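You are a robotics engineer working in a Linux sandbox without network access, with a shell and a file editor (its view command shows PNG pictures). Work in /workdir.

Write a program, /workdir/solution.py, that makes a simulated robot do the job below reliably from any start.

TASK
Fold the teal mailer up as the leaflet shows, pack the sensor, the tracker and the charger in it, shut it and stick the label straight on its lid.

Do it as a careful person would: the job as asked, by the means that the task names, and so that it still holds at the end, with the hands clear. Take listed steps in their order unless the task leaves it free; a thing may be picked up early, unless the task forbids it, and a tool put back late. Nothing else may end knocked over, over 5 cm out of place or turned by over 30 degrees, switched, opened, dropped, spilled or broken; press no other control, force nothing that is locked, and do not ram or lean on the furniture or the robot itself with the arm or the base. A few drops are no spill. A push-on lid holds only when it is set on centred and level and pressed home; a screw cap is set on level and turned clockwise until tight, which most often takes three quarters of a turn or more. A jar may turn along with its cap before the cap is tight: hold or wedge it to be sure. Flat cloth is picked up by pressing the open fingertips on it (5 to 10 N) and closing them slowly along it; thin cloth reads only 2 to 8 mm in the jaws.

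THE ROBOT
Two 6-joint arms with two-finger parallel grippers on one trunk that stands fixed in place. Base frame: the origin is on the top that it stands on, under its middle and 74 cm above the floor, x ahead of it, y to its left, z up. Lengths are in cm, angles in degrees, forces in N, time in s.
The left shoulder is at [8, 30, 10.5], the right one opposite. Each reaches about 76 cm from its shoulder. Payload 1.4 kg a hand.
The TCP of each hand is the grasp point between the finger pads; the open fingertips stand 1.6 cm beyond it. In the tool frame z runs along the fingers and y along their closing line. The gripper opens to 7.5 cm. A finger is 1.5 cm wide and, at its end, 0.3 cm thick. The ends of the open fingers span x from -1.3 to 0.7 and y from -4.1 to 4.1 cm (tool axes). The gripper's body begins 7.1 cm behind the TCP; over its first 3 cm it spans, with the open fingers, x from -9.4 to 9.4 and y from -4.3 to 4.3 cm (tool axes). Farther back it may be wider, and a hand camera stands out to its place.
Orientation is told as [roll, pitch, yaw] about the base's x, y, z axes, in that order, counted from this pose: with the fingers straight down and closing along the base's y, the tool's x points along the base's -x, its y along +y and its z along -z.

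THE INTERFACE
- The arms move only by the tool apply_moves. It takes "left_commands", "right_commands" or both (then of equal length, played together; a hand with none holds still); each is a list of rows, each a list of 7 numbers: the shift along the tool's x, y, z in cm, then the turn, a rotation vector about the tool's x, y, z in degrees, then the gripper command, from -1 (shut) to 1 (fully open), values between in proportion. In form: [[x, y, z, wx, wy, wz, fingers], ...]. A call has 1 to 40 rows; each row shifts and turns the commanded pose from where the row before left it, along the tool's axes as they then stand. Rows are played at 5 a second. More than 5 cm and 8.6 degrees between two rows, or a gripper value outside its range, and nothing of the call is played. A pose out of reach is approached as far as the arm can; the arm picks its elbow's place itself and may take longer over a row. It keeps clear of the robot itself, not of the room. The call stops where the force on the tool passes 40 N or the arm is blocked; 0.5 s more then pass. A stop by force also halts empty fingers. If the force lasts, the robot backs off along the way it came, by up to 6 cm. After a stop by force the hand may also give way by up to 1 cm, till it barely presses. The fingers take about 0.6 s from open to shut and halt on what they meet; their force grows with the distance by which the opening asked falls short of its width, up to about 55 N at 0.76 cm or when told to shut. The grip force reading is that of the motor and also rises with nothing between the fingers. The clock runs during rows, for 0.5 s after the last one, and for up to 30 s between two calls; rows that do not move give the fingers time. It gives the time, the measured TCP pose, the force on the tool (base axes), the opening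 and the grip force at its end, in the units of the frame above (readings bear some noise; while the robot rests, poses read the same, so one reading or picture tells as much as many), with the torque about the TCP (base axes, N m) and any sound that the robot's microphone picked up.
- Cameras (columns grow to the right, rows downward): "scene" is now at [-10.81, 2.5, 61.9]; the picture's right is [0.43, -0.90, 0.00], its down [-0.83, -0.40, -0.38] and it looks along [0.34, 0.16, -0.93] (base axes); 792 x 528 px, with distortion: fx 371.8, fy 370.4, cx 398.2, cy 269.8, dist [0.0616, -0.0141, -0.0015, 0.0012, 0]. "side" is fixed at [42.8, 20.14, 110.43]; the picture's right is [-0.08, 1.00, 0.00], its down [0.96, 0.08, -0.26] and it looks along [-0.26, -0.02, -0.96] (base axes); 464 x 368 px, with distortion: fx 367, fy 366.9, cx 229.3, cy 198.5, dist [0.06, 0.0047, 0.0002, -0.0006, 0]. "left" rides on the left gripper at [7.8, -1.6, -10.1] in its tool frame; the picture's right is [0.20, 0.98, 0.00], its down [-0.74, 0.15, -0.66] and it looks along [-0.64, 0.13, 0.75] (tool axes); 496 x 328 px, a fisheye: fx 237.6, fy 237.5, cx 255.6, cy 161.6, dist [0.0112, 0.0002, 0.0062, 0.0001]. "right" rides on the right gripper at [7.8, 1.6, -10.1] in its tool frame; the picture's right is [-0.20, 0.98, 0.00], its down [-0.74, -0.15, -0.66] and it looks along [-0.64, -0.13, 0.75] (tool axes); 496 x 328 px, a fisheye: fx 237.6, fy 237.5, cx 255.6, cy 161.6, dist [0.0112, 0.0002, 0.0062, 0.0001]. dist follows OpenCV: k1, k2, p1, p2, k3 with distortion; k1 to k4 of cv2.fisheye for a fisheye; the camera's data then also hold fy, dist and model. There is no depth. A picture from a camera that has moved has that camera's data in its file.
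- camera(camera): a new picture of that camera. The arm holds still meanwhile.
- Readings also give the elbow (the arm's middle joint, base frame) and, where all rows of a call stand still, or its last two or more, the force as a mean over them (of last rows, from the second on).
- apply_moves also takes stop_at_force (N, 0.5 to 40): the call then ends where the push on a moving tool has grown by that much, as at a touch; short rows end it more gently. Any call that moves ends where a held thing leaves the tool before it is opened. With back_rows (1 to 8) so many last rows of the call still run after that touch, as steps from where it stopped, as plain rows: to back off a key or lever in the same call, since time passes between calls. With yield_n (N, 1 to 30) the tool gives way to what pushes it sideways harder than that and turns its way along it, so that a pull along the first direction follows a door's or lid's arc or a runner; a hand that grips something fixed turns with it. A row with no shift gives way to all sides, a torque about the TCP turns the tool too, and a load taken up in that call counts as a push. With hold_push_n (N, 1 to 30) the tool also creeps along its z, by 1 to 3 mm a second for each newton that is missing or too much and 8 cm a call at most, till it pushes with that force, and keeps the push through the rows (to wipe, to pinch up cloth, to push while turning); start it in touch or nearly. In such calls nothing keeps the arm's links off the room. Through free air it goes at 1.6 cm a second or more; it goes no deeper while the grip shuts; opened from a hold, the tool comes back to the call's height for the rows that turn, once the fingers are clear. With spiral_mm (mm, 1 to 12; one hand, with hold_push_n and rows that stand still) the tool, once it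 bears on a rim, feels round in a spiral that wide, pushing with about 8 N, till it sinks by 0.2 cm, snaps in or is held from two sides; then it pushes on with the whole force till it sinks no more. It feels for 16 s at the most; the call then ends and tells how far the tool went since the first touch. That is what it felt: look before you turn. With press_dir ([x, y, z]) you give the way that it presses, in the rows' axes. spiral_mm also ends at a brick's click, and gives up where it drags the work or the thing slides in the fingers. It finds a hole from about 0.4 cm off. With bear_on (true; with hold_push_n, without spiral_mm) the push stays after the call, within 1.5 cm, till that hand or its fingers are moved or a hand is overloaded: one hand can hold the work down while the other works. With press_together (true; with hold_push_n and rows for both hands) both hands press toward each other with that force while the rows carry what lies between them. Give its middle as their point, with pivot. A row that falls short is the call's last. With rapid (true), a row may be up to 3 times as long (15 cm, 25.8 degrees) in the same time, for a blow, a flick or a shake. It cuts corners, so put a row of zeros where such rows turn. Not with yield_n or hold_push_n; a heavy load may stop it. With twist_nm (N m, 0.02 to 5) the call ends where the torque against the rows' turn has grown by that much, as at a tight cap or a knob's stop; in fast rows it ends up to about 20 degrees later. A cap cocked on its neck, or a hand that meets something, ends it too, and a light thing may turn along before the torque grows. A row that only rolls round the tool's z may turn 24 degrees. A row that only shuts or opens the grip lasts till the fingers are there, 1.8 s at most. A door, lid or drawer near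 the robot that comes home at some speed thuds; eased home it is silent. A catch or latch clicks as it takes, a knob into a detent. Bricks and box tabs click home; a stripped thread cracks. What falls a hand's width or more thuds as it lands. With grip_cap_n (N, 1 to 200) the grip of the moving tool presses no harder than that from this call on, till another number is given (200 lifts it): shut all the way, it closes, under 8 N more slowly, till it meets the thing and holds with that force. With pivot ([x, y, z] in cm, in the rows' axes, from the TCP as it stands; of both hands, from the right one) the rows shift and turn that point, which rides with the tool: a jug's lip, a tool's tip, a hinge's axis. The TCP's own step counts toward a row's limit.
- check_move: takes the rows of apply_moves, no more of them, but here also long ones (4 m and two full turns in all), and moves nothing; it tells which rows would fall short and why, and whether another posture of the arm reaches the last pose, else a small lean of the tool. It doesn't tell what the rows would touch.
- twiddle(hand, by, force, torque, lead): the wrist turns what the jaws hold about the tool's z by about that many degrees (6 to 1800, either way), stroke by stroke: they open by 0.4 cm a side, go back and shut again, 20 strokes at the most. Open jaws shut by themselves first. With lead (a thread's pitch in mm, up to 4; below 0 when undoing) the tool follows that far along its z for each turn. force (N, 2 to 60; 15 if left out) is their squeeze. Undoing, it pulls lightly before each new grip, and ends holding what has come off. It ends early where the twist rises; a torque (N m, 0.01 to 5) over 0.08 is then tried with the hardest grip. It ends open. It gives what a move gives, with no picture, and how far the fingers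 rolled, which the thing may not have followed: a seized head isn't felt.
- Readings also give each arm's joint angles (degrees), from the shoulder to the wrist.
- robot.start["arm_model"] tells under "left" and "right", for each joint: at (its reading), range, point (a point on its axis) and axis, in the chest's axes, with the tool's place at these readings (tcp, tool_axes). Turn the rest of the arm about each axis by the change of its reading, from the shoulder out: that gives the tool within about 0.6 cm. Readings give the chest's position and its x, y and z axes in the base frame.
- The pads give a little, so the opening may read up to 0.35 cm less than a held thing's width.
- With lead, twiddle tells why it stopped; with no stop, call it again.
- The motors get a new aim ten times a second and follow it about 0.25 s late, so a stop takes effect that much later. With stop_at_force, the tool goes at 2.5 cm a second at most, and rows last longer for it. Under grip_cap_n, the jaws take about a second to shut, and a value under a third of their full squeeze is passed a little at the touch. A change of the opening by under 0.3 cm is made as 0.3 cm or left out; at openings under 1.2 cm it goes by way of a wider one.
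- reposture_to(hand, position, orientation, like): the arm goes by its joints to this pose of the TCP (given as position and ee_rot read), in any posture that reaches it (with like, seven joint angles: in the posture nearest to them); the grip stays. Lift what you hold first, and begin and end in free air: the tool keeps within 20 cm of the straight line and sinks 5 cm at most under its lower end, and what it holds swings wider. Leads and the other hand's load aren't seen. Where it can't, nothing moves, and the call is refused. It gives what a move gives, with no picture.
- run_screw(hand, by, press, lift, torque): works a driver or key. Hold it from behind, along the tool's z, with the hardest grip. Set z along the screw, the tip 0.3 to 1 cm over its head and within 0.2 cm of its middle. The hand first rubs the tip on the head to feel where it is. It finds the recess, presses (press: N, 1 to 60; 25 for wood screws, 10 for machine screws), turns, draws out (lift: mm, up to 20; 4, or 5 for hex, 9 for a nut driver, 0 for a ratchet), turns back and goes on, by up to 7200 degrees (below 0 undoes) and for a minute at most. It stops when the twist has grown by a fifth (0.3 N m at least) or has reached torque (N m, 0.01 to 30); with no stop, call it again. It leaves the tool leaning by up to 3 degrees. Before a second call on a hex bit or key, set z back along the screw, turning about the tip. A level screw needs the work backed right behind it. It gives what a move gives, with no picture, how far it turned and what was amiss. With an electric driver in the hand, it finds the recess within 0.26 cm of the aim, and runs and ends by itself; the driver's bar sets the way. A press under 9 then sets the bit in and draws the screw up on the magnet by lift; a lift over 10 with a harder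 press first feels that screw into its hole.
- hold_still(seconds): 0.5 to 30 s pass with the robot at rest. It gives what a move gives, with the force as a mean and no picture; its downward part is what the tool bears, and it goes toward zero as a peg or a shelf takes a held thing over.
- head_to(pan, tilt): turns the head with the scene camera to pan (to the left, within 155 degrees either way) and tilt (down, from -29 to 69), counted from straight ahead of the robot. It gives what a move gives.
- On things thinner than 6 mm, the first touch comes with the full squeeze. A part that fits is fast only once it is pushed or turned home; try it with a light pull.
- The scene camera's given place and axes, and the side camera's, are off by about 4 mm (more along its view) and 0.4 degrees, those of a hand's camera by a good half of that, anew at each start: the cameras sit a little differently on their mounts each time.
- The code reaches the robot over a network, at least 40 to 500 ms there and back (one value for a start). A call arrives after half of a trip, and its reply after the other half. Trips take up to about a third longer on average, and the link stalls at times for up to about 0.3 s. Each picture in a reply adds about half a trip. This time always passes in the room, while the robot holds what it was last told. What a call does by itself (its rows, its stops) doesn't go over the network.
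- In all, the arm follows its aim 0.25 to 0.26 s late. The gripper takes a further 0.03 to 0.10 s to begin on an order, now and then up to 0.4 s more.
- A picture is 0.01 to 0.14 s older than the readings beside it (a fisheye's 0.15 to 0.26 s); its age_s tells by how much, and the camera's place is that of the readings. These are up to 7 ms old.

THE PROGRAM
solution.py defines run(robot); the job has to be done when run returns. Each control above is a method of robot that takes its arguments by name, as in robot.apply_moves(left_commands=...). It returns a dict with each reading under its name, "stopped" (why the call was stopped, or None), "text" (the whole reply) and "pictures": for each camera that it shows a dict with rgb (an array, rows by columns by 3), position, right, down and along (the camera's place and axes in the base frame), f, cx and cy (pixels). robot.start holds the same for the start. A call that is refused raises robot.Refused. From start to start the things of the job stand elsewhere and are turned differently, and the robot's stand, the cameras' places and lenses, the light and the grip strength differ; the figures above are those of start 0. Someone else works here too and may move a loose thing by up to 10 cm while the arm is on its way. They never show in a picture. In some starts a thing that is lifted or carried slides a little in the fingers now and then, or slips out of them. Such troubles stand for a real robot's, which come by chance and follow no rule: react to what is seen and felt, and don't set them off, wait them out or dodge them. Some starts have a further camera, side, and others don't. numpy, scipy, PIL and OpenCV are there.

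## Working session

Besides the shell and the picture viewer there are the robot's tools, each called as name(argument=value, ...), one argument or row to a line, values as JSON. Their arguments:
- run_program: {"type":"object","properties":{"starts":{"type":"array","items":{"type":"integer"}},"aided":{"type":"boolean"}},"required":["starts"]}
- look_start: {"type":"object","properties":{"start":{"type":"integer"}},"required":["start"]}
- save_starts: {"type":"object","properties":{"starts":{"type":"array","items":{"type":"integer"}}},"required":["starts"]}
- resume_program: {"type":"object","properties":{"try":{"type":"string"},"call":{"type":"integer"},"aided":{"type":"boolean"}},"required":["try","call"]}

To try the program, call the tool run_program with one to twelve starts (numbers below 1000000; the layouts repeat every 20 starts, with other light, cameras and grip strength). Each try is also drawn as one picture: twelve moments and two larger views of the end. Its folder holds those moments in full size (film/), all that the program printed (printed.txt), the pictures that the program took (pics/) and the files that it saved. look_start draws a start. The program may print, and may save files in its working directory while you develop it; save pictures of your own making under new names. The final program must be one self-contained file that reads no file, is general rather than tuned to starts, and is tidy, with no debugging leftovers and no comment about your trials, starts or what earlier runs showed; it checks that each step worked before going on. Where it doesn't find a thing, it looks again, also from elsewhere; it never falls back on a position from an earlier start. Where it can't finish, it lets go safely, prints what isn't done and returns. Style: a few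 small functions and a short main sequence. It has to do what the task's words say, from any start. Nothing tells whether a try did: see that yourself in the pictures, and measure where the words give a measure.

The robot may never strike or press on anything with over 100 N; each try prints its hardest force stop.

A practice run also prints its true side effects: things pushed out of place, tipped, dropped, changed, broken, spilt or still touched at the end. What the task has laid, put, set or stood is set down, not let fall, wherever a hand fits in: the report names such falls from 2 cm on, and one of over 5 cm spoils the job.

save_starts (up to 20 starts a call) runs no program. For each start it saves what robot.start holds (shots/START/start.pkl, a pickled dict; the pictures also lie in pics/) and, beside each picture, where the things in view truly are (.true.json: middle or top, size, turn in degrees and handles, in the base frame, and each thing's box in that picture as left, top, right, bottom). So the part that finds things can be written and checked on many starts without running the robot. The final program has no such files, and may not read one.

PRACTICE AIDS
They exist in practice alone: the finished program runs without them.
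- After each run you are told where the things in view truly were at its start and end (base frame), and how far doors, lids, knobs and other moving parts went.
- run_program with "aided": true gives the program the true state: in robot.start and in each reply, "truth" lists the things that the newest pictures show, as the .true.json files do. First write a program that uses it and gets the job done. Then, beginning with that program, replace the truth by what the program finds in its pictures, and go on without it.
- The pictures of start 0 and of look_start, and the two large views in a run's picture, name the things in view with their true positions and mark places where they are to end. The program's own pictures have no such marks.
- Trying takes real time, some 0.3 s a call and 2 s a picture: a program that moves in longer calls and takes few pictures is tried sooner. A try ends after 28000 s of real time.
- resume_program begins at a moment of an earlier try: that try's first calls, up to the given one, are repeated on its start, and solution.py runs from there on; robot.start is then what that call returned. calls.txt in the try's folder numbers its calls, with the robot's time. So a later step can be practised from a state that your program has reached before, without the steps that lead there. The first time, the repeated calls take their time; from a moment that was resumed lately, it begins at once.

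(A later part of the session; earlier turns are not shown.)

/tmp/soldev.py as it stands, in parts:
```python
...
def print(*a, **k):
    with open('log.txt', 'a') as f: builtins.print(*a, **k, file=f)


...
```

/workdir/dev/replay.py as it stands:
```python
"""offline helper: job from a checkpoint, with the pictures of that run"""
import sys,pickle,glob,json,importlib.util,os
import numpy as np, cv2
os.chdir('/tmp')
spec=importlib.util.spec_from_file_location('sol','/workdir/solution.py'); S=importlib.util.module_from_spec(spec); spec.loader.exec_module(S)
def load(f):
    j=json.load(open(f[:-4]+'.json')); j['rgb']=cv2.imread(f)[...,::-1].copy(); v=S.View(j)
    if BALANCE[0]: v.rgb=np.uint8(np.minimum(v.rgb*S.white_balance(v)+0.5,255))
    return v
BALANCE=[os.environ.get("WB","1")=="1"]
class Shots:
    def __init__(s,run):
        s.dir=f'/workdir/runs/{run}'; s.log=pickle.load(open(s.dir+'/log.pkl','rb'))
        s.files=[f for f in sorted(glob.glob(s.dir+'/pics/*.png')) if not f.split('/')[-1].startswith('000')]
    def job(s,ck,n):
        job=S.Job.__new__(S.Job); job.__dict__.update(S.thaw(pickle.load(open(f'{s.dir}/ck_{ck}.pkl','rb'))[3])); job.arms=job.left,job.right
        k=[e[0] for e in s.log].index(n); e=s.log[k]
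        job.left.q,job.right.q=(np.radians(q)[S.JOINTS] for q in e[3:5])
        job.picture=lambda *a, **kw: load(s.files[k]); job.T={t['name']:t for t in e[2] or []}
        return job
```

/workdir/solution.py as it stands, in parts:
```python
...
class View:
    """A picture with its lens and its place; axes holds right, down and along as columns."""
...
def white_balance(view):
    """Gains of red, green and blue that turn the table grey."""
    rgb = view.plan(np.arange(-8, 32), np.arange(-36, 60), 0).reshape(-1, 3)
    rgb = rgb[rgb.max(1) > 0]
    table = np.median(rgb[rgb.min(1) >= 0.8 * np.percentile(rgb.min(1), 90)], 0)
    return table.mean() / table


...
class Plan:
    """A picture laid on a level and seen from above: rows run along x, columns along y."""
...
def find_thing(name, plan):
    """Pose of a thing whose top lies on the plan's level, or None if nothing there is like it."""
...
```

```bash
cd /workdir; cmp solution.py dev/old/final070.py && echo same
```

```text
same
```

run_program(
  starts=[153,154,155,156,157,158],
)

```text
start 153: the program ran to its end; ended at 1111 s after 485 calls; force stops 0; side effects: none; picture: runs/071_start153/film.png
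truly, at the start (base frame, cm): teal mailer middle [22.9, 23.3, 0.2], turned 99.0 degrees; sensor middle [13.6, -3.0, 0.9], turned 76.0 degrees; teal mailer inside top [22.5, 23.2, 0.3], turned 99.0 degrees; tracker middle [19.8, -13.6, 0.9], turned 101.0 degrees; charger middle [5.4, -13.5, 0.9], turned 108.0 degrees; label middle [9.3, 58.4, 7.5], turned 89.0 degrees; teal mailer front wall middle [31.6, 24.7, 0.2], turned to 0.0 degrees (shut 90.0, open 0.0); teal mailer right front ear middle [29.6, 36.5, 0.2], turned to -0.0 degrees (shut 90.0, open 0.0); teal mailer left front ear middle [33.4, 12.9, 0.2], turned to -0.0 degrees (shut 90.0, open 0.0); teal mailer right outer wall middle [20.8, 36.1, 0.2], turned to -0.0 degrees (shut 90.0, open 0.0); teal mailer right wall top middle [20.3, 39.6, 0.2], turned to 0.0 degrees (shut 90.0, open 0.0); teal mailer left outer wall middle [25.0, 10.5, 0.2], turned to -0.0 degrees (shut 90.0, open 0.0); teal mailer right inner wall middle [19.7, 43.0, 0.2], turned to 0.0 degrees (shut 90.0, open 0.0); teal mailer left wall top middle [25.6, 7.0, 0.2], turned to 0.0 degrees (shut 90.0, open 0.0); teal mailer back wall middle [14.2, 21.9, 0.2], turned to -0.0 degrees (shut 90.0, open 0.0); teal mailer right back ear middle [12.5, 33.8, 0.2], turned to 0.0 degrees (shut 90.0, open 0.0)
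truly, at the end (base frame, cm): teal mailer middle [25.6, -5.7, 0.2], turned 36.0 degrees; sensor middle [29.9, -1.5, 1.2], turned 126.0 degrees; teal mailer inside top [25.3, -5.3, 0.3], turned 36.0 degrees; tracker middle [25.6, -4.9, 1.2], turned 126.0 degrees; charger middle [21.0, -7.7, 1.2], turned -55.0 degrees; label middle [26.9, -4.5, 6.4], turned -145.0 degrees; teal mailer left front ear middle [19.7, -13.8, 3.2], turned to 89.5 degrees (shut 90.0, open 0.0); teal mailer front wall middle [28.9, -10.3, 3.3], turned to 89.4 degrees (shut 90.0, open 0.0); teal mailer tuck flap middle [28.7, -10.0, 3.2], turned to 88.1 degrees (shut 90.0, open 0.0); teal mailer left wall top middle [17.9, -11.2, 6.5], turned to 84.9 degrees (shut 90.0, open 0.0); teal mailer left lid wing middle [18.5, -10.7, 3.9], turned to 90.3 degrees (shut 90.0, open 0.0); teal mailer left outer wall middle [17.6, -11.4, 3.3], turned to 89.6 degrees (shut 90.0, open 0.0); teal mailer left inner wall middle [18.2, -11.0, 3.4], turned to 94.4 degrees (shut 90.0, open 0.0); teal mailer lid middle [25.5, -5.6, 6.2], turned to 91.5 degrees (shut 90.0, open 0.0); teal mailer left back ear middle [16.1, -8.7, 3.1], turned to 89.5 degrees (shut 90.0, open 0.0); teal mailer right back ear middle [31.5, 2.4, 3.1], turned to 89.5 degrees (shut 90.0, open 0.0)
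truly, parts that move: teal mailer front wall turns from 90 (shut) to 0 (open) degrees: 0 at the start, 0 to 147.6 on the way, 89.4 at the end; teal mailer right front ear turns from 90 (shut) to 0 (open) degrees: -0 at the start, -30.3 to 156.3 on the way, 89.5 at the end; teal mailer left front ear turns from 90 (shut) to 0 (open) degrees: -0 at the start, -30.3 to 157.3 on the way, 89.5 at the end; teal mailer right outer wall turns from 90 (shut) to 0 (open) degrees: -0 at the start, -0.4 to 90.5 on the way, 89.6 at the end; teal mailer right wall top turns from 90 (shut) to 0 (open) degrees: 0 at the start, 0 to 99 on the way, 86.8 at the end; teal mailer left outer wall turns from 90 (shut) to 0 (open) degrees: -0 at the start, -0.1 to 90.5 on the way, 89.6 at the end; teal mailer right inner wall turns from 90 (shut) to 0 (open) degrees: 0 at the start, 0 to 97 on the way, 92.5 at the end; teal mailer left wall top turns from 90 (shut) to 0 (open) degrees: 0 at the start, 0 to 99.3 on the way, 84.9 at the end
Starting this step again: the charger is not in the fingers.
The mailer is folded, packed, shut and labelled.

start 154: the program ran to its end; ended at 1200 s after 464 calls; force stops 1, the hardest at 40 N; side effects: none; picture: runs/071_start154/film.png
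truly, at the start (base frame, cm): teal mailer middle [23.5, 13.0, 0.2], turned 101.0 degrees; sensor middle [26.9, -18.1, 0.9], turned 127.0 degrees; teal mailer inside top [23.1, 12.9, 0.3], turned 101.0 degrees; tracker middle [17.2, -13.2, 0.9], turned 103.0 degrees; charger middle [7.6, -14.6, 0.9], turned 119.0 degrees; label middle [3.7, 45.2, 7.5], turned 58.0 degrees; teal mailer right front ear middle [29.7, 26.4, 0.2], turned to -0.0 degrees (shut 90.0, open 0.0); teal mailer front wall middle [32.1, 14.7, 0.2], turned to 0.0 degrees (shut 90.0, open 0.0); teal mailer right outer wall middle [21.0, 25.8, 0.2], turned to -0.0 degrees (shut 90.0, open 0.0); teal mailer right wall top middle [20.3, 29.2, 0.2], turned to 0.0 degrees (shut 90.0, open 0.0); teal mailer right inner wall middle [19.7, 32.6, 0.2], turned to 0.0 degrees (shut 90.0, open 0.0); teal mailer left inner wall middle [27.2, -6.5, 0.2], turned to 0.0 degrees (shut 90.0, open 0.0); teal mailer left front ear middle [34.2, 2.9, 0.2], turned to -0.0 degrees (shut 90.0, open 0.0); teal mailer right back ear middle [12.7, 23.1, 0.2], turned to 0.0 degrees (shut 90.0, open 0.0); teal mailer left wall top middle [26.6, -3.2, 0.2], turned to 0.0 degrees (shut 90.0, open 0.0); teal mailer back wall middle [14.8, 11.3, 0.2], turned to -0.0 degrees (shut 90.0, open 0.0)
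truly, at the end (base frame, cm): teal mailer middle [26.4, -5.7, 0.2], turned 6.0 degrees; sensor middle [32.0, -4.5, 1.2], turned -84.0 degrees; teal mailer inside top [26.4, -5.3, 0.3], turned 6.0 degrees; tracker middle [26.6, -4.9, 1.2], turned 96.0 degrees; charger middle [21.5, -5.5, 1.2], turned 95.0 degrees; label middle [27.8, -5.6, 6.4], turned -173.0 degrees; teal mailer front wall middle [27.0, -11.4, 3.3], turned to 89.5 degrees (shut 90.0, open 0.0); teal mailer tuck flap middle [27.0, -11.1, 3.2], turned to 88.1 degrees (shut 90.0, open 0.0); teal mailer right front ear middle [36.2, -7.9, 3.2], turned to 89.5 degrees (shut 90.0, open 0.0); teal mailer lid middle [26.4, -5.7, 6.2], turned to 91.5 degrees (shut 90.0, open 0.0); teal mailer right wall top middle [35.9, -4.7, 6.5], turned to 83.7 degrees (shut 90.0, open 0.0); teal mailer left front ear middle [17.3, -9.9, 3.2], turned to 89.5 degrees (shut 90.0, open 0.0); teal mailer right lid wing middle [35.0, -4.7, 3.9], turned to 90.1 degrees (shut 90.0, open 0.0); teal mailer right inner wall middle [35.5, -4.8, 3.4], turned to 95.6 degrees (shut 90.0, open 0.0); teal mailer right outer wall middle [36.2, -4.7, 3.3], turned to 89.6 degrees (shut 90.0, open 0.0); teal mailer left wall top middle [16.9, -6.7, 6.5], turned to 87.5 degrees (shut 90.0, open 0.0)
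truly, parts that move: teal mailer right front ear turns from 90 (shut) to 0 (open) degrees: -0 at the start, -70 to 157.1 on the way, 89.5 at the end; teal mailer front wall turns from 90 (shut) to 0 (open) degrees: 0 at the start, 0 to 158.5 on the way, 89.5 at the end; teal mailer right outer wall turns from 90 (shut) to 0 (open) degrees: -0 at the start, -0.5 to 90.5 on the way, 89.6 at the end; teal mailer right wall top turns from 90 (shut) to 0 (open) degrees: 0 at the start, 0 to 97.9 on the way, 83.7 at the end; teal mailer right inner wall turns from 90 (shut) to 0 (open) degrees: 0 at the start, 0 to 103.7 on the way, 95.6 at the end; teal mailer left inner wall turns from 90 (shut) to 0 (open) degrees: 0 at the start, 0 to 97.3 on the way, 92 at the end; teal mailer left front ear turns from 90 (shut) to 0 (open) degrees: -0 at the start, -70 to 156.8 on the way, 89.5 at the end; teal mailer right back ear turns from 90 (shut) to 0 (open) degrees: 0 at the start, -76.1 to 157.5 on the way, 89.5 at the end
The mailer is folded, packed, shut and labelled.

start 155: the program ran to its end; ended at 1210 s after 474 calls; force stops 0; side effects: none; picture: runs/071_start155/film.png
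truly, at the start (base frame, cm): teal mailer middle [19.3, 23.1, 0.2], turned 102.0 degrees; sensor middle [24.6, -13.9, 0.9], turned 71.0 degrees; teal mailer inside top [18.9, 23.0, 0.3], turned 102.0 degrees; tracker middle [15.6, -9.8, 0.9], turned 90.0 degrees; charger middle [7.4, -7.8, 0.9], turned 101.0 degrees; label middle [7.7, 57.5, 7.5], turned 51.0 degrees; teal mailer front wall middle [27.9, 24.8, 0.2], turned to 0.0 degrees (shut 90.0, open 0.0); teal mailer right front ear middle [25.4, 36.6, 0.2], turned to -0.0 degrees (shut 90.0, open 0.0); teal mailer left front ear middle [30.2, 13.1, 0.2], turned to -0.0 degrees (shut 90.0, open 0.0); teal mailer right outer wall middle [16.7, 35.8, 0.2], turned to -0.0 degrees (shut 90.0, open 0.0); teal mailer right wall top middle [16.0, 39.2, 0.2], turned to 0.0 degrees (shut 90.0, open 0.0); teal mailer left outer wall middle [22.0, 10.3, 0.2], turned to -0.0 degrees (shut 90.0, open 0.0); teal mailer right inner wall middle [15.3, 42.5, 0.2], turned to 0.0 degrees (shut 90.0, open 0.0); teal mailer left wall top middle [22.7, 6.9, 0.2], turned to 0.0 degrees (shut 90.0, open 0.0); teal mailer back wall middle [10.7, 21.3, 0.2], turned to -0.0 degrees (shut 90.0, open 0.0); teal mailer left inner wall middle [23.4, 3.6, 0.2], turned to 0.0 degrees (shut 90.0, open 0.0)
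truly, at the end (base frame, cm): teal mailer middle [25.8, -5.4, 0.2], turned 36.0 degrees; sensor middle [30.0, -1.8, 1.2], turned 127.0 degrees; teal mailer inside top [25.5, -5.1, 0.3], turned 36.0 degrees; tracker middle [24.8, -4.3, 1.2], turned 126.0 degrees; charger middle [20.6, -7.4, 1.2], turned 123.0 degrees; label middle [27.0, -3.9, 6.4], turned -146.0 degrees; teal mailer left front ear middle [19.9, -13.6, 3.2], turned to 89.5 degrees (shut 90.0, open 0.0); teal mailer front wall middle [29.1, -10.0, 3.3], turned to 89.5 degrees (shut 90.0, open 0.0); teal mailer tuck flap middle [28.9, -9.8, 3.2], turned to 88.1 degrees (shut 90.0, open 0.0); teal mailer left wall top middle [18.1, -11.0, 6.5], turned to 87.5 degrees (shut 90.0, open 0.0); teal mailer left lid wing middle [18.7, -10.4, 3.9], turned to 90.2 degrees (shut 90.0, open 0.0); teal mailer left outer wall middle [17.8, -11.2, 3.3], turned to 89.6 degrees (shut 90.0, open 0.0); teal mailer left inner wall middle [18.4, -10.8, 3.4], turned to 91.9 degrees (shut 90.0, open 0.0); teal mailer lid middle [25.7, -5.4, 6.2], turned to 91.5 degrees (shut 90.0, open 0.0); teal mailer left back ear middle [16.3, -8.5, 3.1], turned to 89.5 degrees (shut 90.0, open 0.0); teal mailer right back ear middle [31.6, 2.7, 3.1], turned to 89.5 degrees (shut 90.0, open 0.0)
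truly, parts that move: teal mailer front wall turns from 90 (shut) to 0 (open) degrees: 0 at the start, 0 to 159.1 on the way, 89.5 at the end; teal mailer right front ear turns from 90 (shut) to 0 (open) degrees: -0 at the start, -71.9 to 156.2 on the way, 89.5 at the end; teal mailer left front ear turns from 90 (shut) to 0 (open) degrees: -0 at the start, -71.9 to 156.9 on the way, 89.5 at the end; teal mailer right outer wall turns from 90 (shut) to 0 (open) degrees: -0 at the start, -0.5 to 90.5 on the way, 89.6 at the end; teal mailer right wall top turns from 90 (shut) to 0 (open) degrees: 0 at the start, 0 to 98.6 on the way, 84.9 at the end; teal mailer left outer wall turns from 90 (shut) to 0 (open) degrees: -0 at the start, -0.1 to 90.5 on the way, 89.6 at the end; teal mailer right inner wall turns from 90 (shut) to 0 (open) degrees: 0 at the start, 0 to 99.8 on the way, 94.4 at the end; teal mailer left wall top turns from 90 (shut) to 0 (open) degrees: 0 at the start, -0.1 to 98.4 on the way, 87.5 at the end
The mailer is folded, packed, shut and labelled.

start 156: the program ran to its end; ended at 1146 s after 474 calls; force stops 0; side effects: none; picture: runs/071_start156/film.png
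truly, at the start (base frame, cm): teal mailer middle [24.6, 16.6, 0.2], turned 85.0 degrees; sensor middle [26.8, -14.4, 0.9], turned 126.0 degrees; teal mailer inside top [24.2, 16.7, 0.3], turned 85.0 degrees; tracker middle [16.7, -15.7, 0.9], turned 87.0 degrees; charger middle [7.0, -9.6, 0.9], turned 128.0 degrees; label middle [-0.7, 49.0, 7.5], turned 57.0 degrees; teal mailer right front ear middle [34.4, 27.8, 0.2], turned to -0.0 degrees (shut 90.0, open 0.0); teal mailer right outer wall middle [25.8, 29.6, 0.2], turned to -0.0 degrees (shut 90.0, open 0.0); teal mailer right wall top middle [26.2, 33.0, 0.2], turned to 0.0 degrees (shut 90.0, open 0.0); teal mailer front wall middle [33.3, 15.8, 0.2], turned to -0.0 degrees (shut 90.0, open 0.0); teal mailer right inner wall middle [26.5, 36.5, 0.2], turned to 0.0 degrees (shut 90.0, open 0.0); teal mailer right back ear middle [17.1, 29.4, 0.2], turned to 0.0 degrees (shut 90.0, open 0.0); teal mailer left front ear middle [32.1, 3.9, 0.2], turned to -0.0 degrees (shut 90.0, open 0.0); teal mailer back wall middle [15.8, 17.5, 0.2], turned to -0.0 degrees (shut 90.0, open 0.0); teal mailer left outer wall middle [23.4, 3.7, 0.2], turned to -0.0 degrees (shut 90.0, open 0.0); teal mailer left inner wall middle [22.7, -3.2, 0.2], turned to 0.0 degrees (shut 90.0, open 0.0)
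truly, at the end (base frame, cm): teal mailer middle [26.5, -6.1, 0.2], turned 7.0 degrees; sensor middle [32.0, -4.9, 1.2], turned 96.0 degrees; teal mailer inside top [26.4, -5.7, 0.3], turned 7.0 degrees; tracker middle [26.6, -5.1, 1.2], turned 98.0 degrees; charger middle [21.4, -6.5, 1.2], turned 96.0 degrees; label middle [27.9, -6.0, 6.4], turned -175.0 degrees; teal mailer front wall middle [27.1, -11.7, 3.3], turned to 89.5 degrees (shut 90.0, open 0.0); teal mailer tuck flap middle [27.1, -11.4, 3.2], turned to 88.1 degrees (shut 90.0, open 0.0); teal mailer right front ear middle [36.3, -8.1, 3.2], turned to 89.5 degrees (shut 90.0, open 0.0); teal mailer lid middle [26.5, -6.0, 6.2], turned to 91.5 degrees (shut 90.0, open 0.0); teal mailer left front ear middle [17.4, -10.3, 3.2], turned to 89.5 degrees (shut 90.0, open 0.0); teal mailer right wall top middle [35.9, -5.0, 6.5], turned to 85.5 degrees (shut 90.0, open 0.0); teal mailer right lid wing middle [35.1, -4.9, 3.9], turned to 89.8 degrees (shut 90.0, open 0.0); teal mailer right inner wall middle [35.6, -5.0, 3.4], turned to 93.8 degrees (shut 90.0, open 0.0); teal mailer right outer wall middle [36.3, -4.9, 3.3], turned to 89.6 degrees (shut 90.0, open 0.0); teal mailer left wall top middle [17.0, -7.1, 6.5], turned to 85.3 degrees (shut 90.0, open 0.0)
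truly, parts that move: teal mailer right front ear turns from 90 (shut) to 0 (open) degrees: -0 at the start, -76.2 to 157.1 on the way, 89.5 at the end; teal mailer right outer wall turns from 90 (shut) to 0 (open) degrees: -0 at the start, -0.4 to 90.5 on the way, 89.6 at the end; teal mailer right wall top turns from 90 (shut) to 0 (open) degrees: 0 at the start, 0 to 99 on the way, 85.5 at the end; teal mailer front wall turns from 90 (shut) to 0 (open) degrees: -0 at the start, -0 to 160.4 on the way, 89.5 at the end; teal mailer right inner wall turns from 90 (shut) to 0 (open) degrees: 0 at the start, 0 to 99.6 on the way, 93.8 at the end; teal mailer right back ear turns from 90 (shut) to 0 (open) degrees: 0 at the start, -77.6 to 156.6 on the way, 89.5 at the end; teal mailer left front ear turns from 90 (shut) to 0 (open) degrees: -0 at the start, -76.2 to 156.6 on the way, 89.5 at the end; teal mailer back wall turns from 90 (shut) to 0 (open) degrees: -0 at the start, -0 to 160.8 on the way, 90.9 at the end
The mailer is folded, packed, shut and labelled.

start 157: the program ran to its end; ended at 1097 s after 466 calls; force stops 0; side effects: none; picture: runs/071_start157/film.png
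truly, at the start (base frame, cm): teal mailer middle [21.2, 16.1, 0.2], turned 100.0 degrees; sensor middle [28.4, -13.7, 0.9], turned 85.0 degrees; teal mailer inside top [20.8, 16.0, 0.3], turned 100.0 degrees; tracker middle [12.0, -10.0, 0.9], turned 80.0 degrees; charger middle [4.0, -14.8, 0.9], turned 74.0 degrees; label middle [9.1, 49.6, 7.5], turned 72.0 degrees; teal mailer right front ear middle [27.6, 29.4, 0.2], turned to -0.0 degrees (shut 90.0, open 0.0); teal mailer front wall middle [29.8, 17.6, 0.2], turned to 0.0 degrees (shut 90.0, open 0.0); teal mailer right outer wall middle [18.9, 28.9, 0.2], turned to -0.0 degrees (shut 90.0, open 0.0); teal mailer right wall top middle [18.3, 32.3, 0.2], turned to 0.0 degrees (shut 90.0, open 0.0); teal mailer right inner wall middle [17.7, 35.7, 0.2], turned to 0.0 degrees (shut 90.0, open 0.0); teal mailer left front ear middle [31.8, 5.8, 0.2], turned to -0.0 degrees (shut 90.0, open 0.0); teal mailer right back ear middle [10.5, 26.3, 0.2], turned to 0.0 degrees (shut 90.0, open 0.0); teal mailer left inner wall middle [24.7, -3.5, 0.2], turned to 0.0 degrees (shut 90.0, open 0.0); teal mailer left outer wall middle [23.5, 3.3, 0.2], turned to -0.0 degrees (shut 90.0, open 0.0); teal mailer back wall middle [12.5, 14.5, 0.2], turned to -0.0 degrees (shut 90.0, open 0.0)
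truly, at the end (base frame, cm): teal mailer middle [25.7, -5.6, 0.2], turned 35.0 degrees; sensor middle [30.0, -1.6, 1.2], turned 124.0 degrees; teal mailer inside top [25.4, -5.2, 0.3], turned 35.0 degrees; tracker middle [25.3, -4.7, 1.2], turned 124.0 degrees; charger middle [21.0, -7.6, 1.2], turned 123.0 degrees; label middle [26.5, -4.6, 6.4], turned -147.0 degrees; teal mailer front wall middle [28.9, -10.3, 3.3], turned to 89.5 degrees (shut 90.0, open 0.0); teal mailer left front ear middle [19.6, -13.6, 3.2], turned to 89.5 degrees (shut 90.0, open 0.0); teal mailer tuck flap middle [28.7, -10.0, 3.2], turned to 88.1 degrees (shut 90.0, open 0.0); teal mailer left wall top middle [17.8, -11.0, 6.5], turned to 88.7 degrees (shut 90.0, open 0.0); teal mailer left lid wing middle [18.5, -10.4, 3.9], turned to 90.5 degrees (shut 90.0, open 0.0); teal mailer left outer wall middle [17.6, -11.2, 3.3], turned to 89.6 degrees (shut 90.0, open 0.0); teal mailer left inner wall middle [18.1, -10.8, 3.4], turned to 90.7 degrees (shut 90.0, open 0.0); teal mailer lid middle [25.6, -5.5, 6.2], turned to 91.5 degrees (shut 90.0, open 0.0); teal mailer left back ear middle [16.1, -8.4, 3.1], turned to 89.5 degrees (shut 90.0, open 0.0); teal mailer right front ear middle [35.3, -2.8, 3.2], turned to 89.5 degrees (shut 90.0, open 0.0)
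truly, parts that move: teal mailer right front ear turns from 90 (shut) to 0 (open) degrees: -0 at the start, -29.3 to 156.2 on the way, 89.5 at the end; teal mailer front wall turns from 90 (shut) to 0 (open) degrees: 0 at the start, 0 to 147.4 on the way, 89.5 at the end; teal mailer right outer wall turns from 90 (shut) to 0 (open) degrees: -0 at the start, -0.6 to 90.5 on the way, 89.6 at the end; teal mailer right wall top turns from 90 (shut) to 0 (open) degrees: 0 at the start, 0 to 99 on the way, 88.1 at the end; teal mailer right inner wall turns from 90 (shut) to 0 (open) degrees: 0 at the start, 0 to 95.9 on the way, 91.3 at the end; teal mailer left front ear turns from 90 (shut) to 0 (open) degrees: -0 at the start, -29.3 to 157.4 on the way, 89.5 at the end; teal mailer right back ear turns from 90 (shut) to 0 (open) degrees: 0 at the start, -76.8 to 157.7 on the way, 89.5 at the end; teal mailer left inner wall turns from 90 (shut) to 0 (open) degrees: 0 at the start, 0 to 95.1 on the way, 90.7 at the end
The mailer is folded, packed, shut and labelled.

start 158: the program ran to its end; ended at 1171 s after 485 calls; force stops 0; side effects: none; picture: runs/071_start158/film.png
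truly, at the start (base frame, cm): teal mailer middle [21.7, 17.7, 0.2], turned 119.0 degrees; sensor middle [27.8, -10.9, 0.9], turned 96.0 degrees; teal mailer inside top [21.4, 17.5, 0.3], turned 119.0 degrees; tracker middle [20.3, -13.6, 0.9], turned 99.0 degrees; charger middle [3.3, -13.9, 0.9], turned 69.0 degrees; label middle [19.6, 56.1, 7.5], turned 70.0 degrees; teal mailer front wall middle [29.4, 21.9, 0.2], turned to 0.0 degrees (shut 90.0, open 0.0); teal mailer right front ear middle [23.6, 32.4, 0.2], turned to -0.0 degrees (shut 90.0, open 0.0); teal mailer left front ear middle [35.1, 11.3, 0.2], turned to -0.0 degrees (shut 90.0, open 0.0); teal mailer right outer wall middle [15.5, 29.1, 0.2], turned to -0.0 degrees (shut 90.0, open 0.0); teal mailer left outer wall middle [28.0, 6.3, 0.2], turned to -0.0 degrees (shut 90.0, open 0.0); teal mailer right wall top middle [13.8, 32.2, 0.2], turned to 0.0 degrees (shut 90.0, open 0.0); teal mailer left wall top middle [29.6, 3.2, 0.2], turned to 0.0 degrees (shut 90.0, open 0.0); teal mailer right inner wall middle [12.2, 35.2, 0.2], turned to 0.0 degrees (shut 90.0, open 0.0); teal mailer left inner wall middle [31.3, 0.2, 0.2], turned to 0.0 degrees (shut 90.0, open 0.0); teal mailer back wall middle [14.0, 13.5, 0.2], turned to -0.0 degrees (shut 90.0, open 0.0)
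truly, at the end (base frame, cm): teal mailer middle [25.5, -5.4, 0.2], turned 35.0 degrees; sensor middle [29.8, -1.6, 1.2], turned -54.0 degrees; teal mailer inside top [25.2, -5.0, 0.3], turned 35.0 degrees; tracker middle [25.2, -4.6, 1.2], turned 125.0 degrees; charger middle [20.8, -7.5, 1.2], turned 123.0 degrees; label middle [26.4, -4.3, 6.4], turned -145.0 degrees; teal mailer front wall middle [28.8, -10.0, 3.3], turned to 89.4 degrees (shut 90.0, open 0.0); teal mailer left front ear middle [19.6, -13.5, 3.2], turned to 89.5 degrees (shut 90.0, open 0.0); teal mailer tuck flap middle [28.6, -9.8, 3.2], turned to 88.1 degrees (shut 90.0, open 0.0); teal mailer left wall top middle [17.7, -10.9, 6.5], turned to 86.3 degrees (shut 90.0, open 0.0); teal mailer left lid wing middle [18.3, -10.3, 3.9], turned to 90.3 degrees (shut 90.0, open 0.0); teal mailer left inner wall middle [18.0, -10.7, 3.4], turned to 93.0 degrees (shut 90.0, open 0.0); teal mailer left outer wall middle [17.4, -11.1, 3.3], turned to 89.6 degrees (shut 90.0, open 0.0); teal mailer lid middle [25.4, -5.3, 6.2], turned to 91.5 degrees (shut 90.0, open 0.0); label feeder middle [15.8, 57.5, 3.8], turned 70.0 degrees; teal mailer left back ear middle [15.9, -8.4, 3.1], turned to 89.5 degrees (shut 90.0, open 0.0)
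truly, parts that move: teal mailer front wall turns from 90 (shut) to 0 (open) degrees: 0 at the start, 0 to 157.9 on the way, 89.4 at the end; teal mailer right front ear turns from 90 (shut) to 0 (open) degrees: -0 at the start, -68 to 156.1 on the way, 89.5 at the end; teal mailer left front ear turns from 90 (shut) to 0 (open) degrees: -0 at the start, -68 to 157 on the way, 89.5 at the end; teal mailer right outer wall turns from 90 (shut) to 0 (open) degrees: -0 at the start, -0.4 to 90.5 on the way, 89.6 at the end; teal mailer left outer wall turns from 90 (shut) to 0 (open) degrees: -0 at the start, -0.1 to 90.5 on the way, 89.6 at the end; teal mailer right wall top turns from 90 (shut) to 0 (open) degrees: 0 at the start, 0 to 98.7 on the way, 86.7 at the end; teal mailer left wall top turns from 90 (shut) to 0 (open) degrees: 0 at the start, 0 to 99.1 on the way, 86.3 at the end; teal mailer right inner wall turns from 90 (shut) to 0 (open) degrees: 0 at the start, 0 to 96.9 on the way, 92.7 at the end
The mailer is folded, packed, shut and labelled.
```

```bash
cd /workdir; cmp solution.py dev/old/final070.py && echo same; cat /tmp/c.py; ls runs/071_start154 runs/071_start154/film; python3 - <<'E'
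import glob,cv2,json,numpy as np
ims=[]
for d in sorted(glob.glob('/workdir/runs/07[01]_start*')):
    f=sorted(glob.glob(d+'/pics/*_scene.png'))[-1]; im=cv2.imread(f); j=json.load(open(f[:-4]+'.json'))
    p=np.array([26,-5.5,5])-j['position']; x,y,z=[p@np.array(j[k]) for k in ('right','down','along')]
    u,v=int(j['cx']+j['f']*x/z),int(j['cy']+j['f']*y/z)
    c=cv2.resize(im[max(0,v-80):v+80,u-100:u+100],(400,320),interpolation=cv2.INTER_CUBIC); cv2.putText(c,d[-3:],(5,25),0,0.8,(255,255,255),2); ims.append(c)
cv2.imwrite('/tmp/v.png',np.vstack([np.hstack(ims[k:k+4]) for k in range(0,12,4)]))
E
grep -n -i 'stop\|force' runs/071_start154/calls.txt | head; for r in 070_start143 070_start152 071_start153; do echo $r; cat runs/$r/printed.txt; awk '{print $1,$2,$4}' runs/$r/calls.txt | sed -n 18,110p | grep -c camera; done
```

```text
same
import sys,glob,json,cv2,numpy as np
sys.path.insert(0,'/workdir/dev')
from replay import *
run=sys.argv[1]; ims=[]
for d in sorted(glob.glob(f'/workdir/runs/{run}_start*')):
    f=sorted(glob.glob(d+'/pics/*_scene.png'))[-1]; v=load(f)
    xs=np.arange(12,40,0.08); ys=np.arange(-20,8,0.08)
    im=v.plan(xs[::-1],ys[::-1],6.4)[...,::-1].copy()
    ims.append(cv2.putText(im,d.split('start')[-1],(5,25),0,.8,(0,255,255),2))
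ims+= [np.zeros_like(ims[0])]*(12-len(ims))
cv2.imwrite('/tmp/v.png',np.vstack([np.hstack(ims[i:i+4]) for i in (0,4,8)]))
runs/071_start154:
calls.txt
film
film.png
pics
printed.txt
solution.py

runs/071_start154/film:
00_0s.png
01_121s.png
02_347s.png
03_538s.png
04_753s.png
05_868s.png
06_903s.png
07_989s.png
08_1048s.png
09_1130s.png
10_1198s.png
11_1200s.png
070_start143
Starting this step again: the tracker has been moved.
The mailer is folded, packed, shut and labelled.
26
070_start152
Starting this step again: the sensor had to be turned first.
The mailer is folded, packed, shut and labelled.
23
071_start153
Starting this step again: the charger is not in the fingers.
The mailer is folded, packed, shut and labelled.
22
```

View /tmp/v.png

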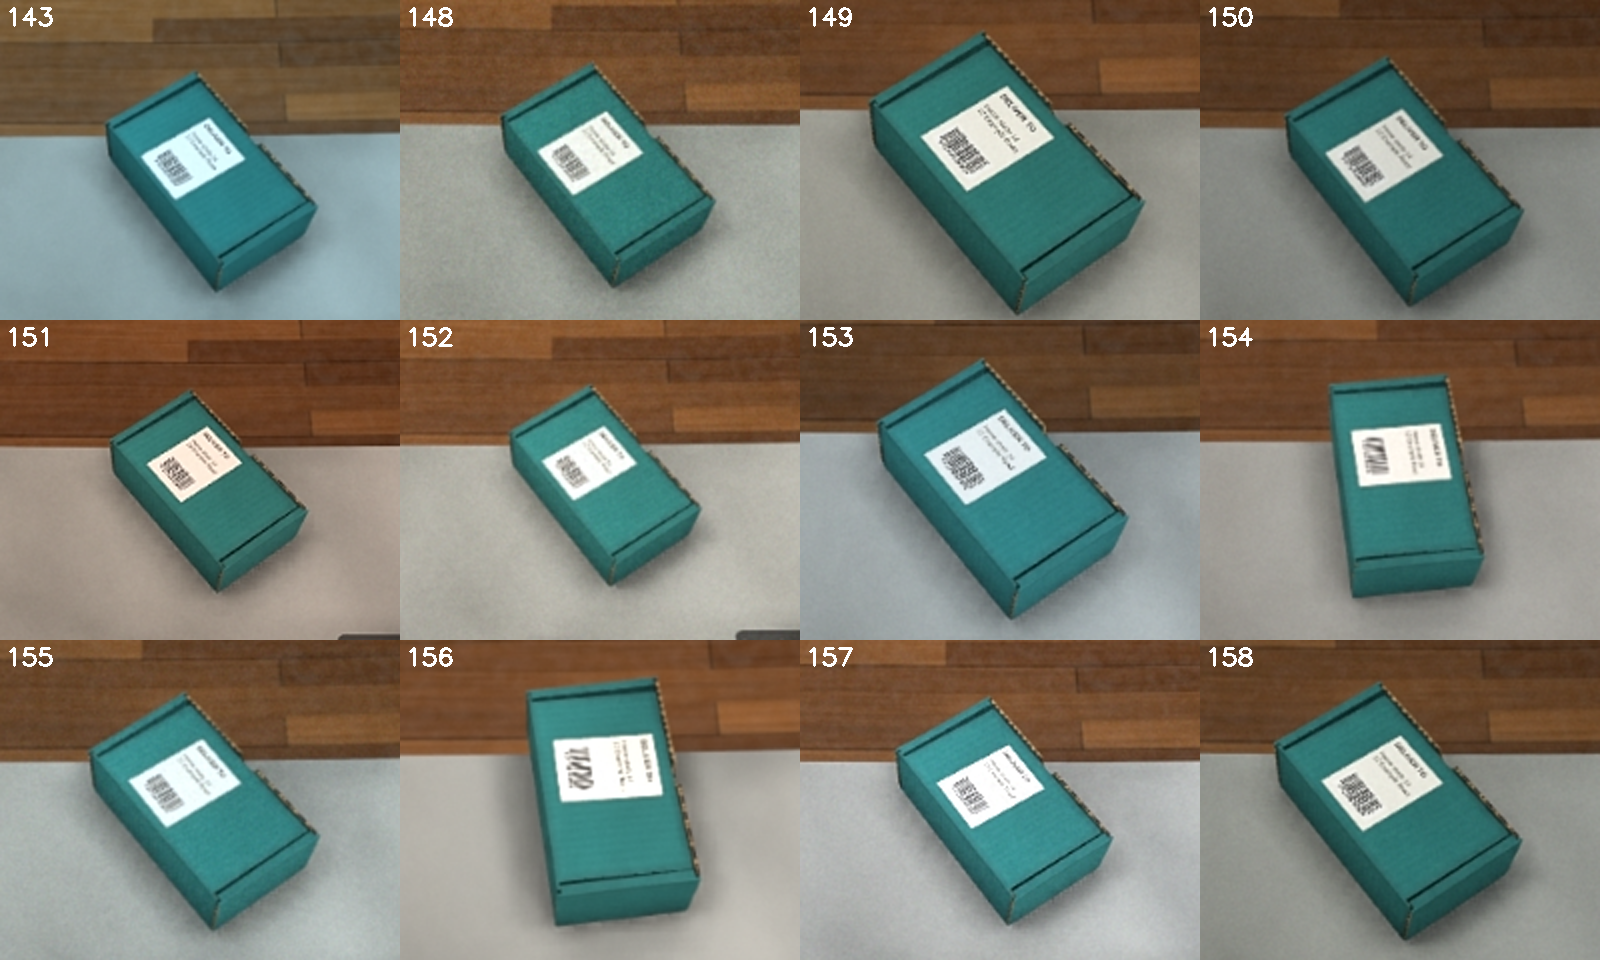

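```bash
cd /workdir/dev; cp ../solution.py /tmp/solfinal.py; cat > /tmp/f153.py <<'E'
import glob,json,importlib.util,numpy as np,cv2
spec=importlib.util.spec_from_file_location('sol','/tmp/solfinal.py'); S=importlib.util.module_from_spec(spec); spec.loader.exec_module(S)
def load(f):
    j=json.load(open(f[:-4]+'.json')); j['rgb']=cv2.imread(f)[...,::-1].copy(); v=S.View(j); v.rgb=np.uint8(np.minimum(v.rgb*S.white_balance(v)+0.5,255)); return v
fs=[f for f in sorted(glob.glob('/workdir/runs/071_start153/pics/*.png')) if '/000_' not in f]
hands=[k for k,f in enumerate(fs) if f.endswith('right.png')]
print([fs[k][-13:-4] for k in hands])
last=None
for k,f in enumerate(fs):
    if f.endswith('scene.png') and any(0<abs(k-h)<3 for h in hands[4:]):
        t=S.find_thing('charger',S.Plan(load(f),(17,-8),38,1.8)); p=t and (round(t.x,1),round(t.y,1),round(t.yaw))
        print(f[-13:-4],p)
E
python3 /tmp/f153.py; cmp ../solution.py old/final070.py && echo same
```

```text
['005_right', '009_right', '012_right', '016_right', '025_right', '045_right', '064_right', '076_right', '386_right', '407_right', '421_right', '440_right']
020_scene (np.float64(5.9), np.float64(-13.0), 109)
021_scene (np.float64(6.0), np.float64(-13.0), 110)
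039_scene (np.float64(6.0), np.float64(-13.0), 109)
040_scene (np.float64(6.0), np.float64(-13.0), 109)
041_scene (np.float64(6.0), np.float64(-13.0), 109)
058_scene (np.float64(6.0), np.float64(-13.0), 109)
059_scene (np.float64(6.0), np.float64(-13.0), 109)
060_scene (np.float64(6.0), np.float64(-13.0), 109)
070_scene (np.float64(21.9), np.float64(-11.3), 109)
071_scene (np.float64(21.9), np.float64(-11.3), 108)
072_scene (np.float64(21.9), np.float64(-11.3), 109)
092_scene (np.float64(30.5), np.float64(-27.3), -1)
093_scene (np.float64(30.5), np.float64(-27.3), 0)
382_scene (np.float64(30.5), np.float64(-27.2), 0)
383_scene (np.float64(30.5), np.float64(-27.2), 0)
391_scene (np.float64(6.2), np.float64(-22.2), 2)
402_scene (np.float64(30.5), np.float64(-27.2), 0)
403_scene (np.float64(30.5), np.float64(-27.3), 0)
404_scene (np.float64(30.5), np.float64(-27.3), -1)
412_scene (np.float64(6.2), np.float64(-22.1), 1)
417_scene (np.float64(29.0), np.float64(-23.3), 144)
418_scene (np.float64(29.0), np.float64(-23.3), 144)
426_scene (np.float64(6.3), np.float64(-22.1), 2)
435_scene None
436_scene (np.float64(6.3), np.float64(-22.1), 2)
437_scene None
445_scene (np.float64(6.3), np.float64(-22.1), 2)
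455_scene None
same
```

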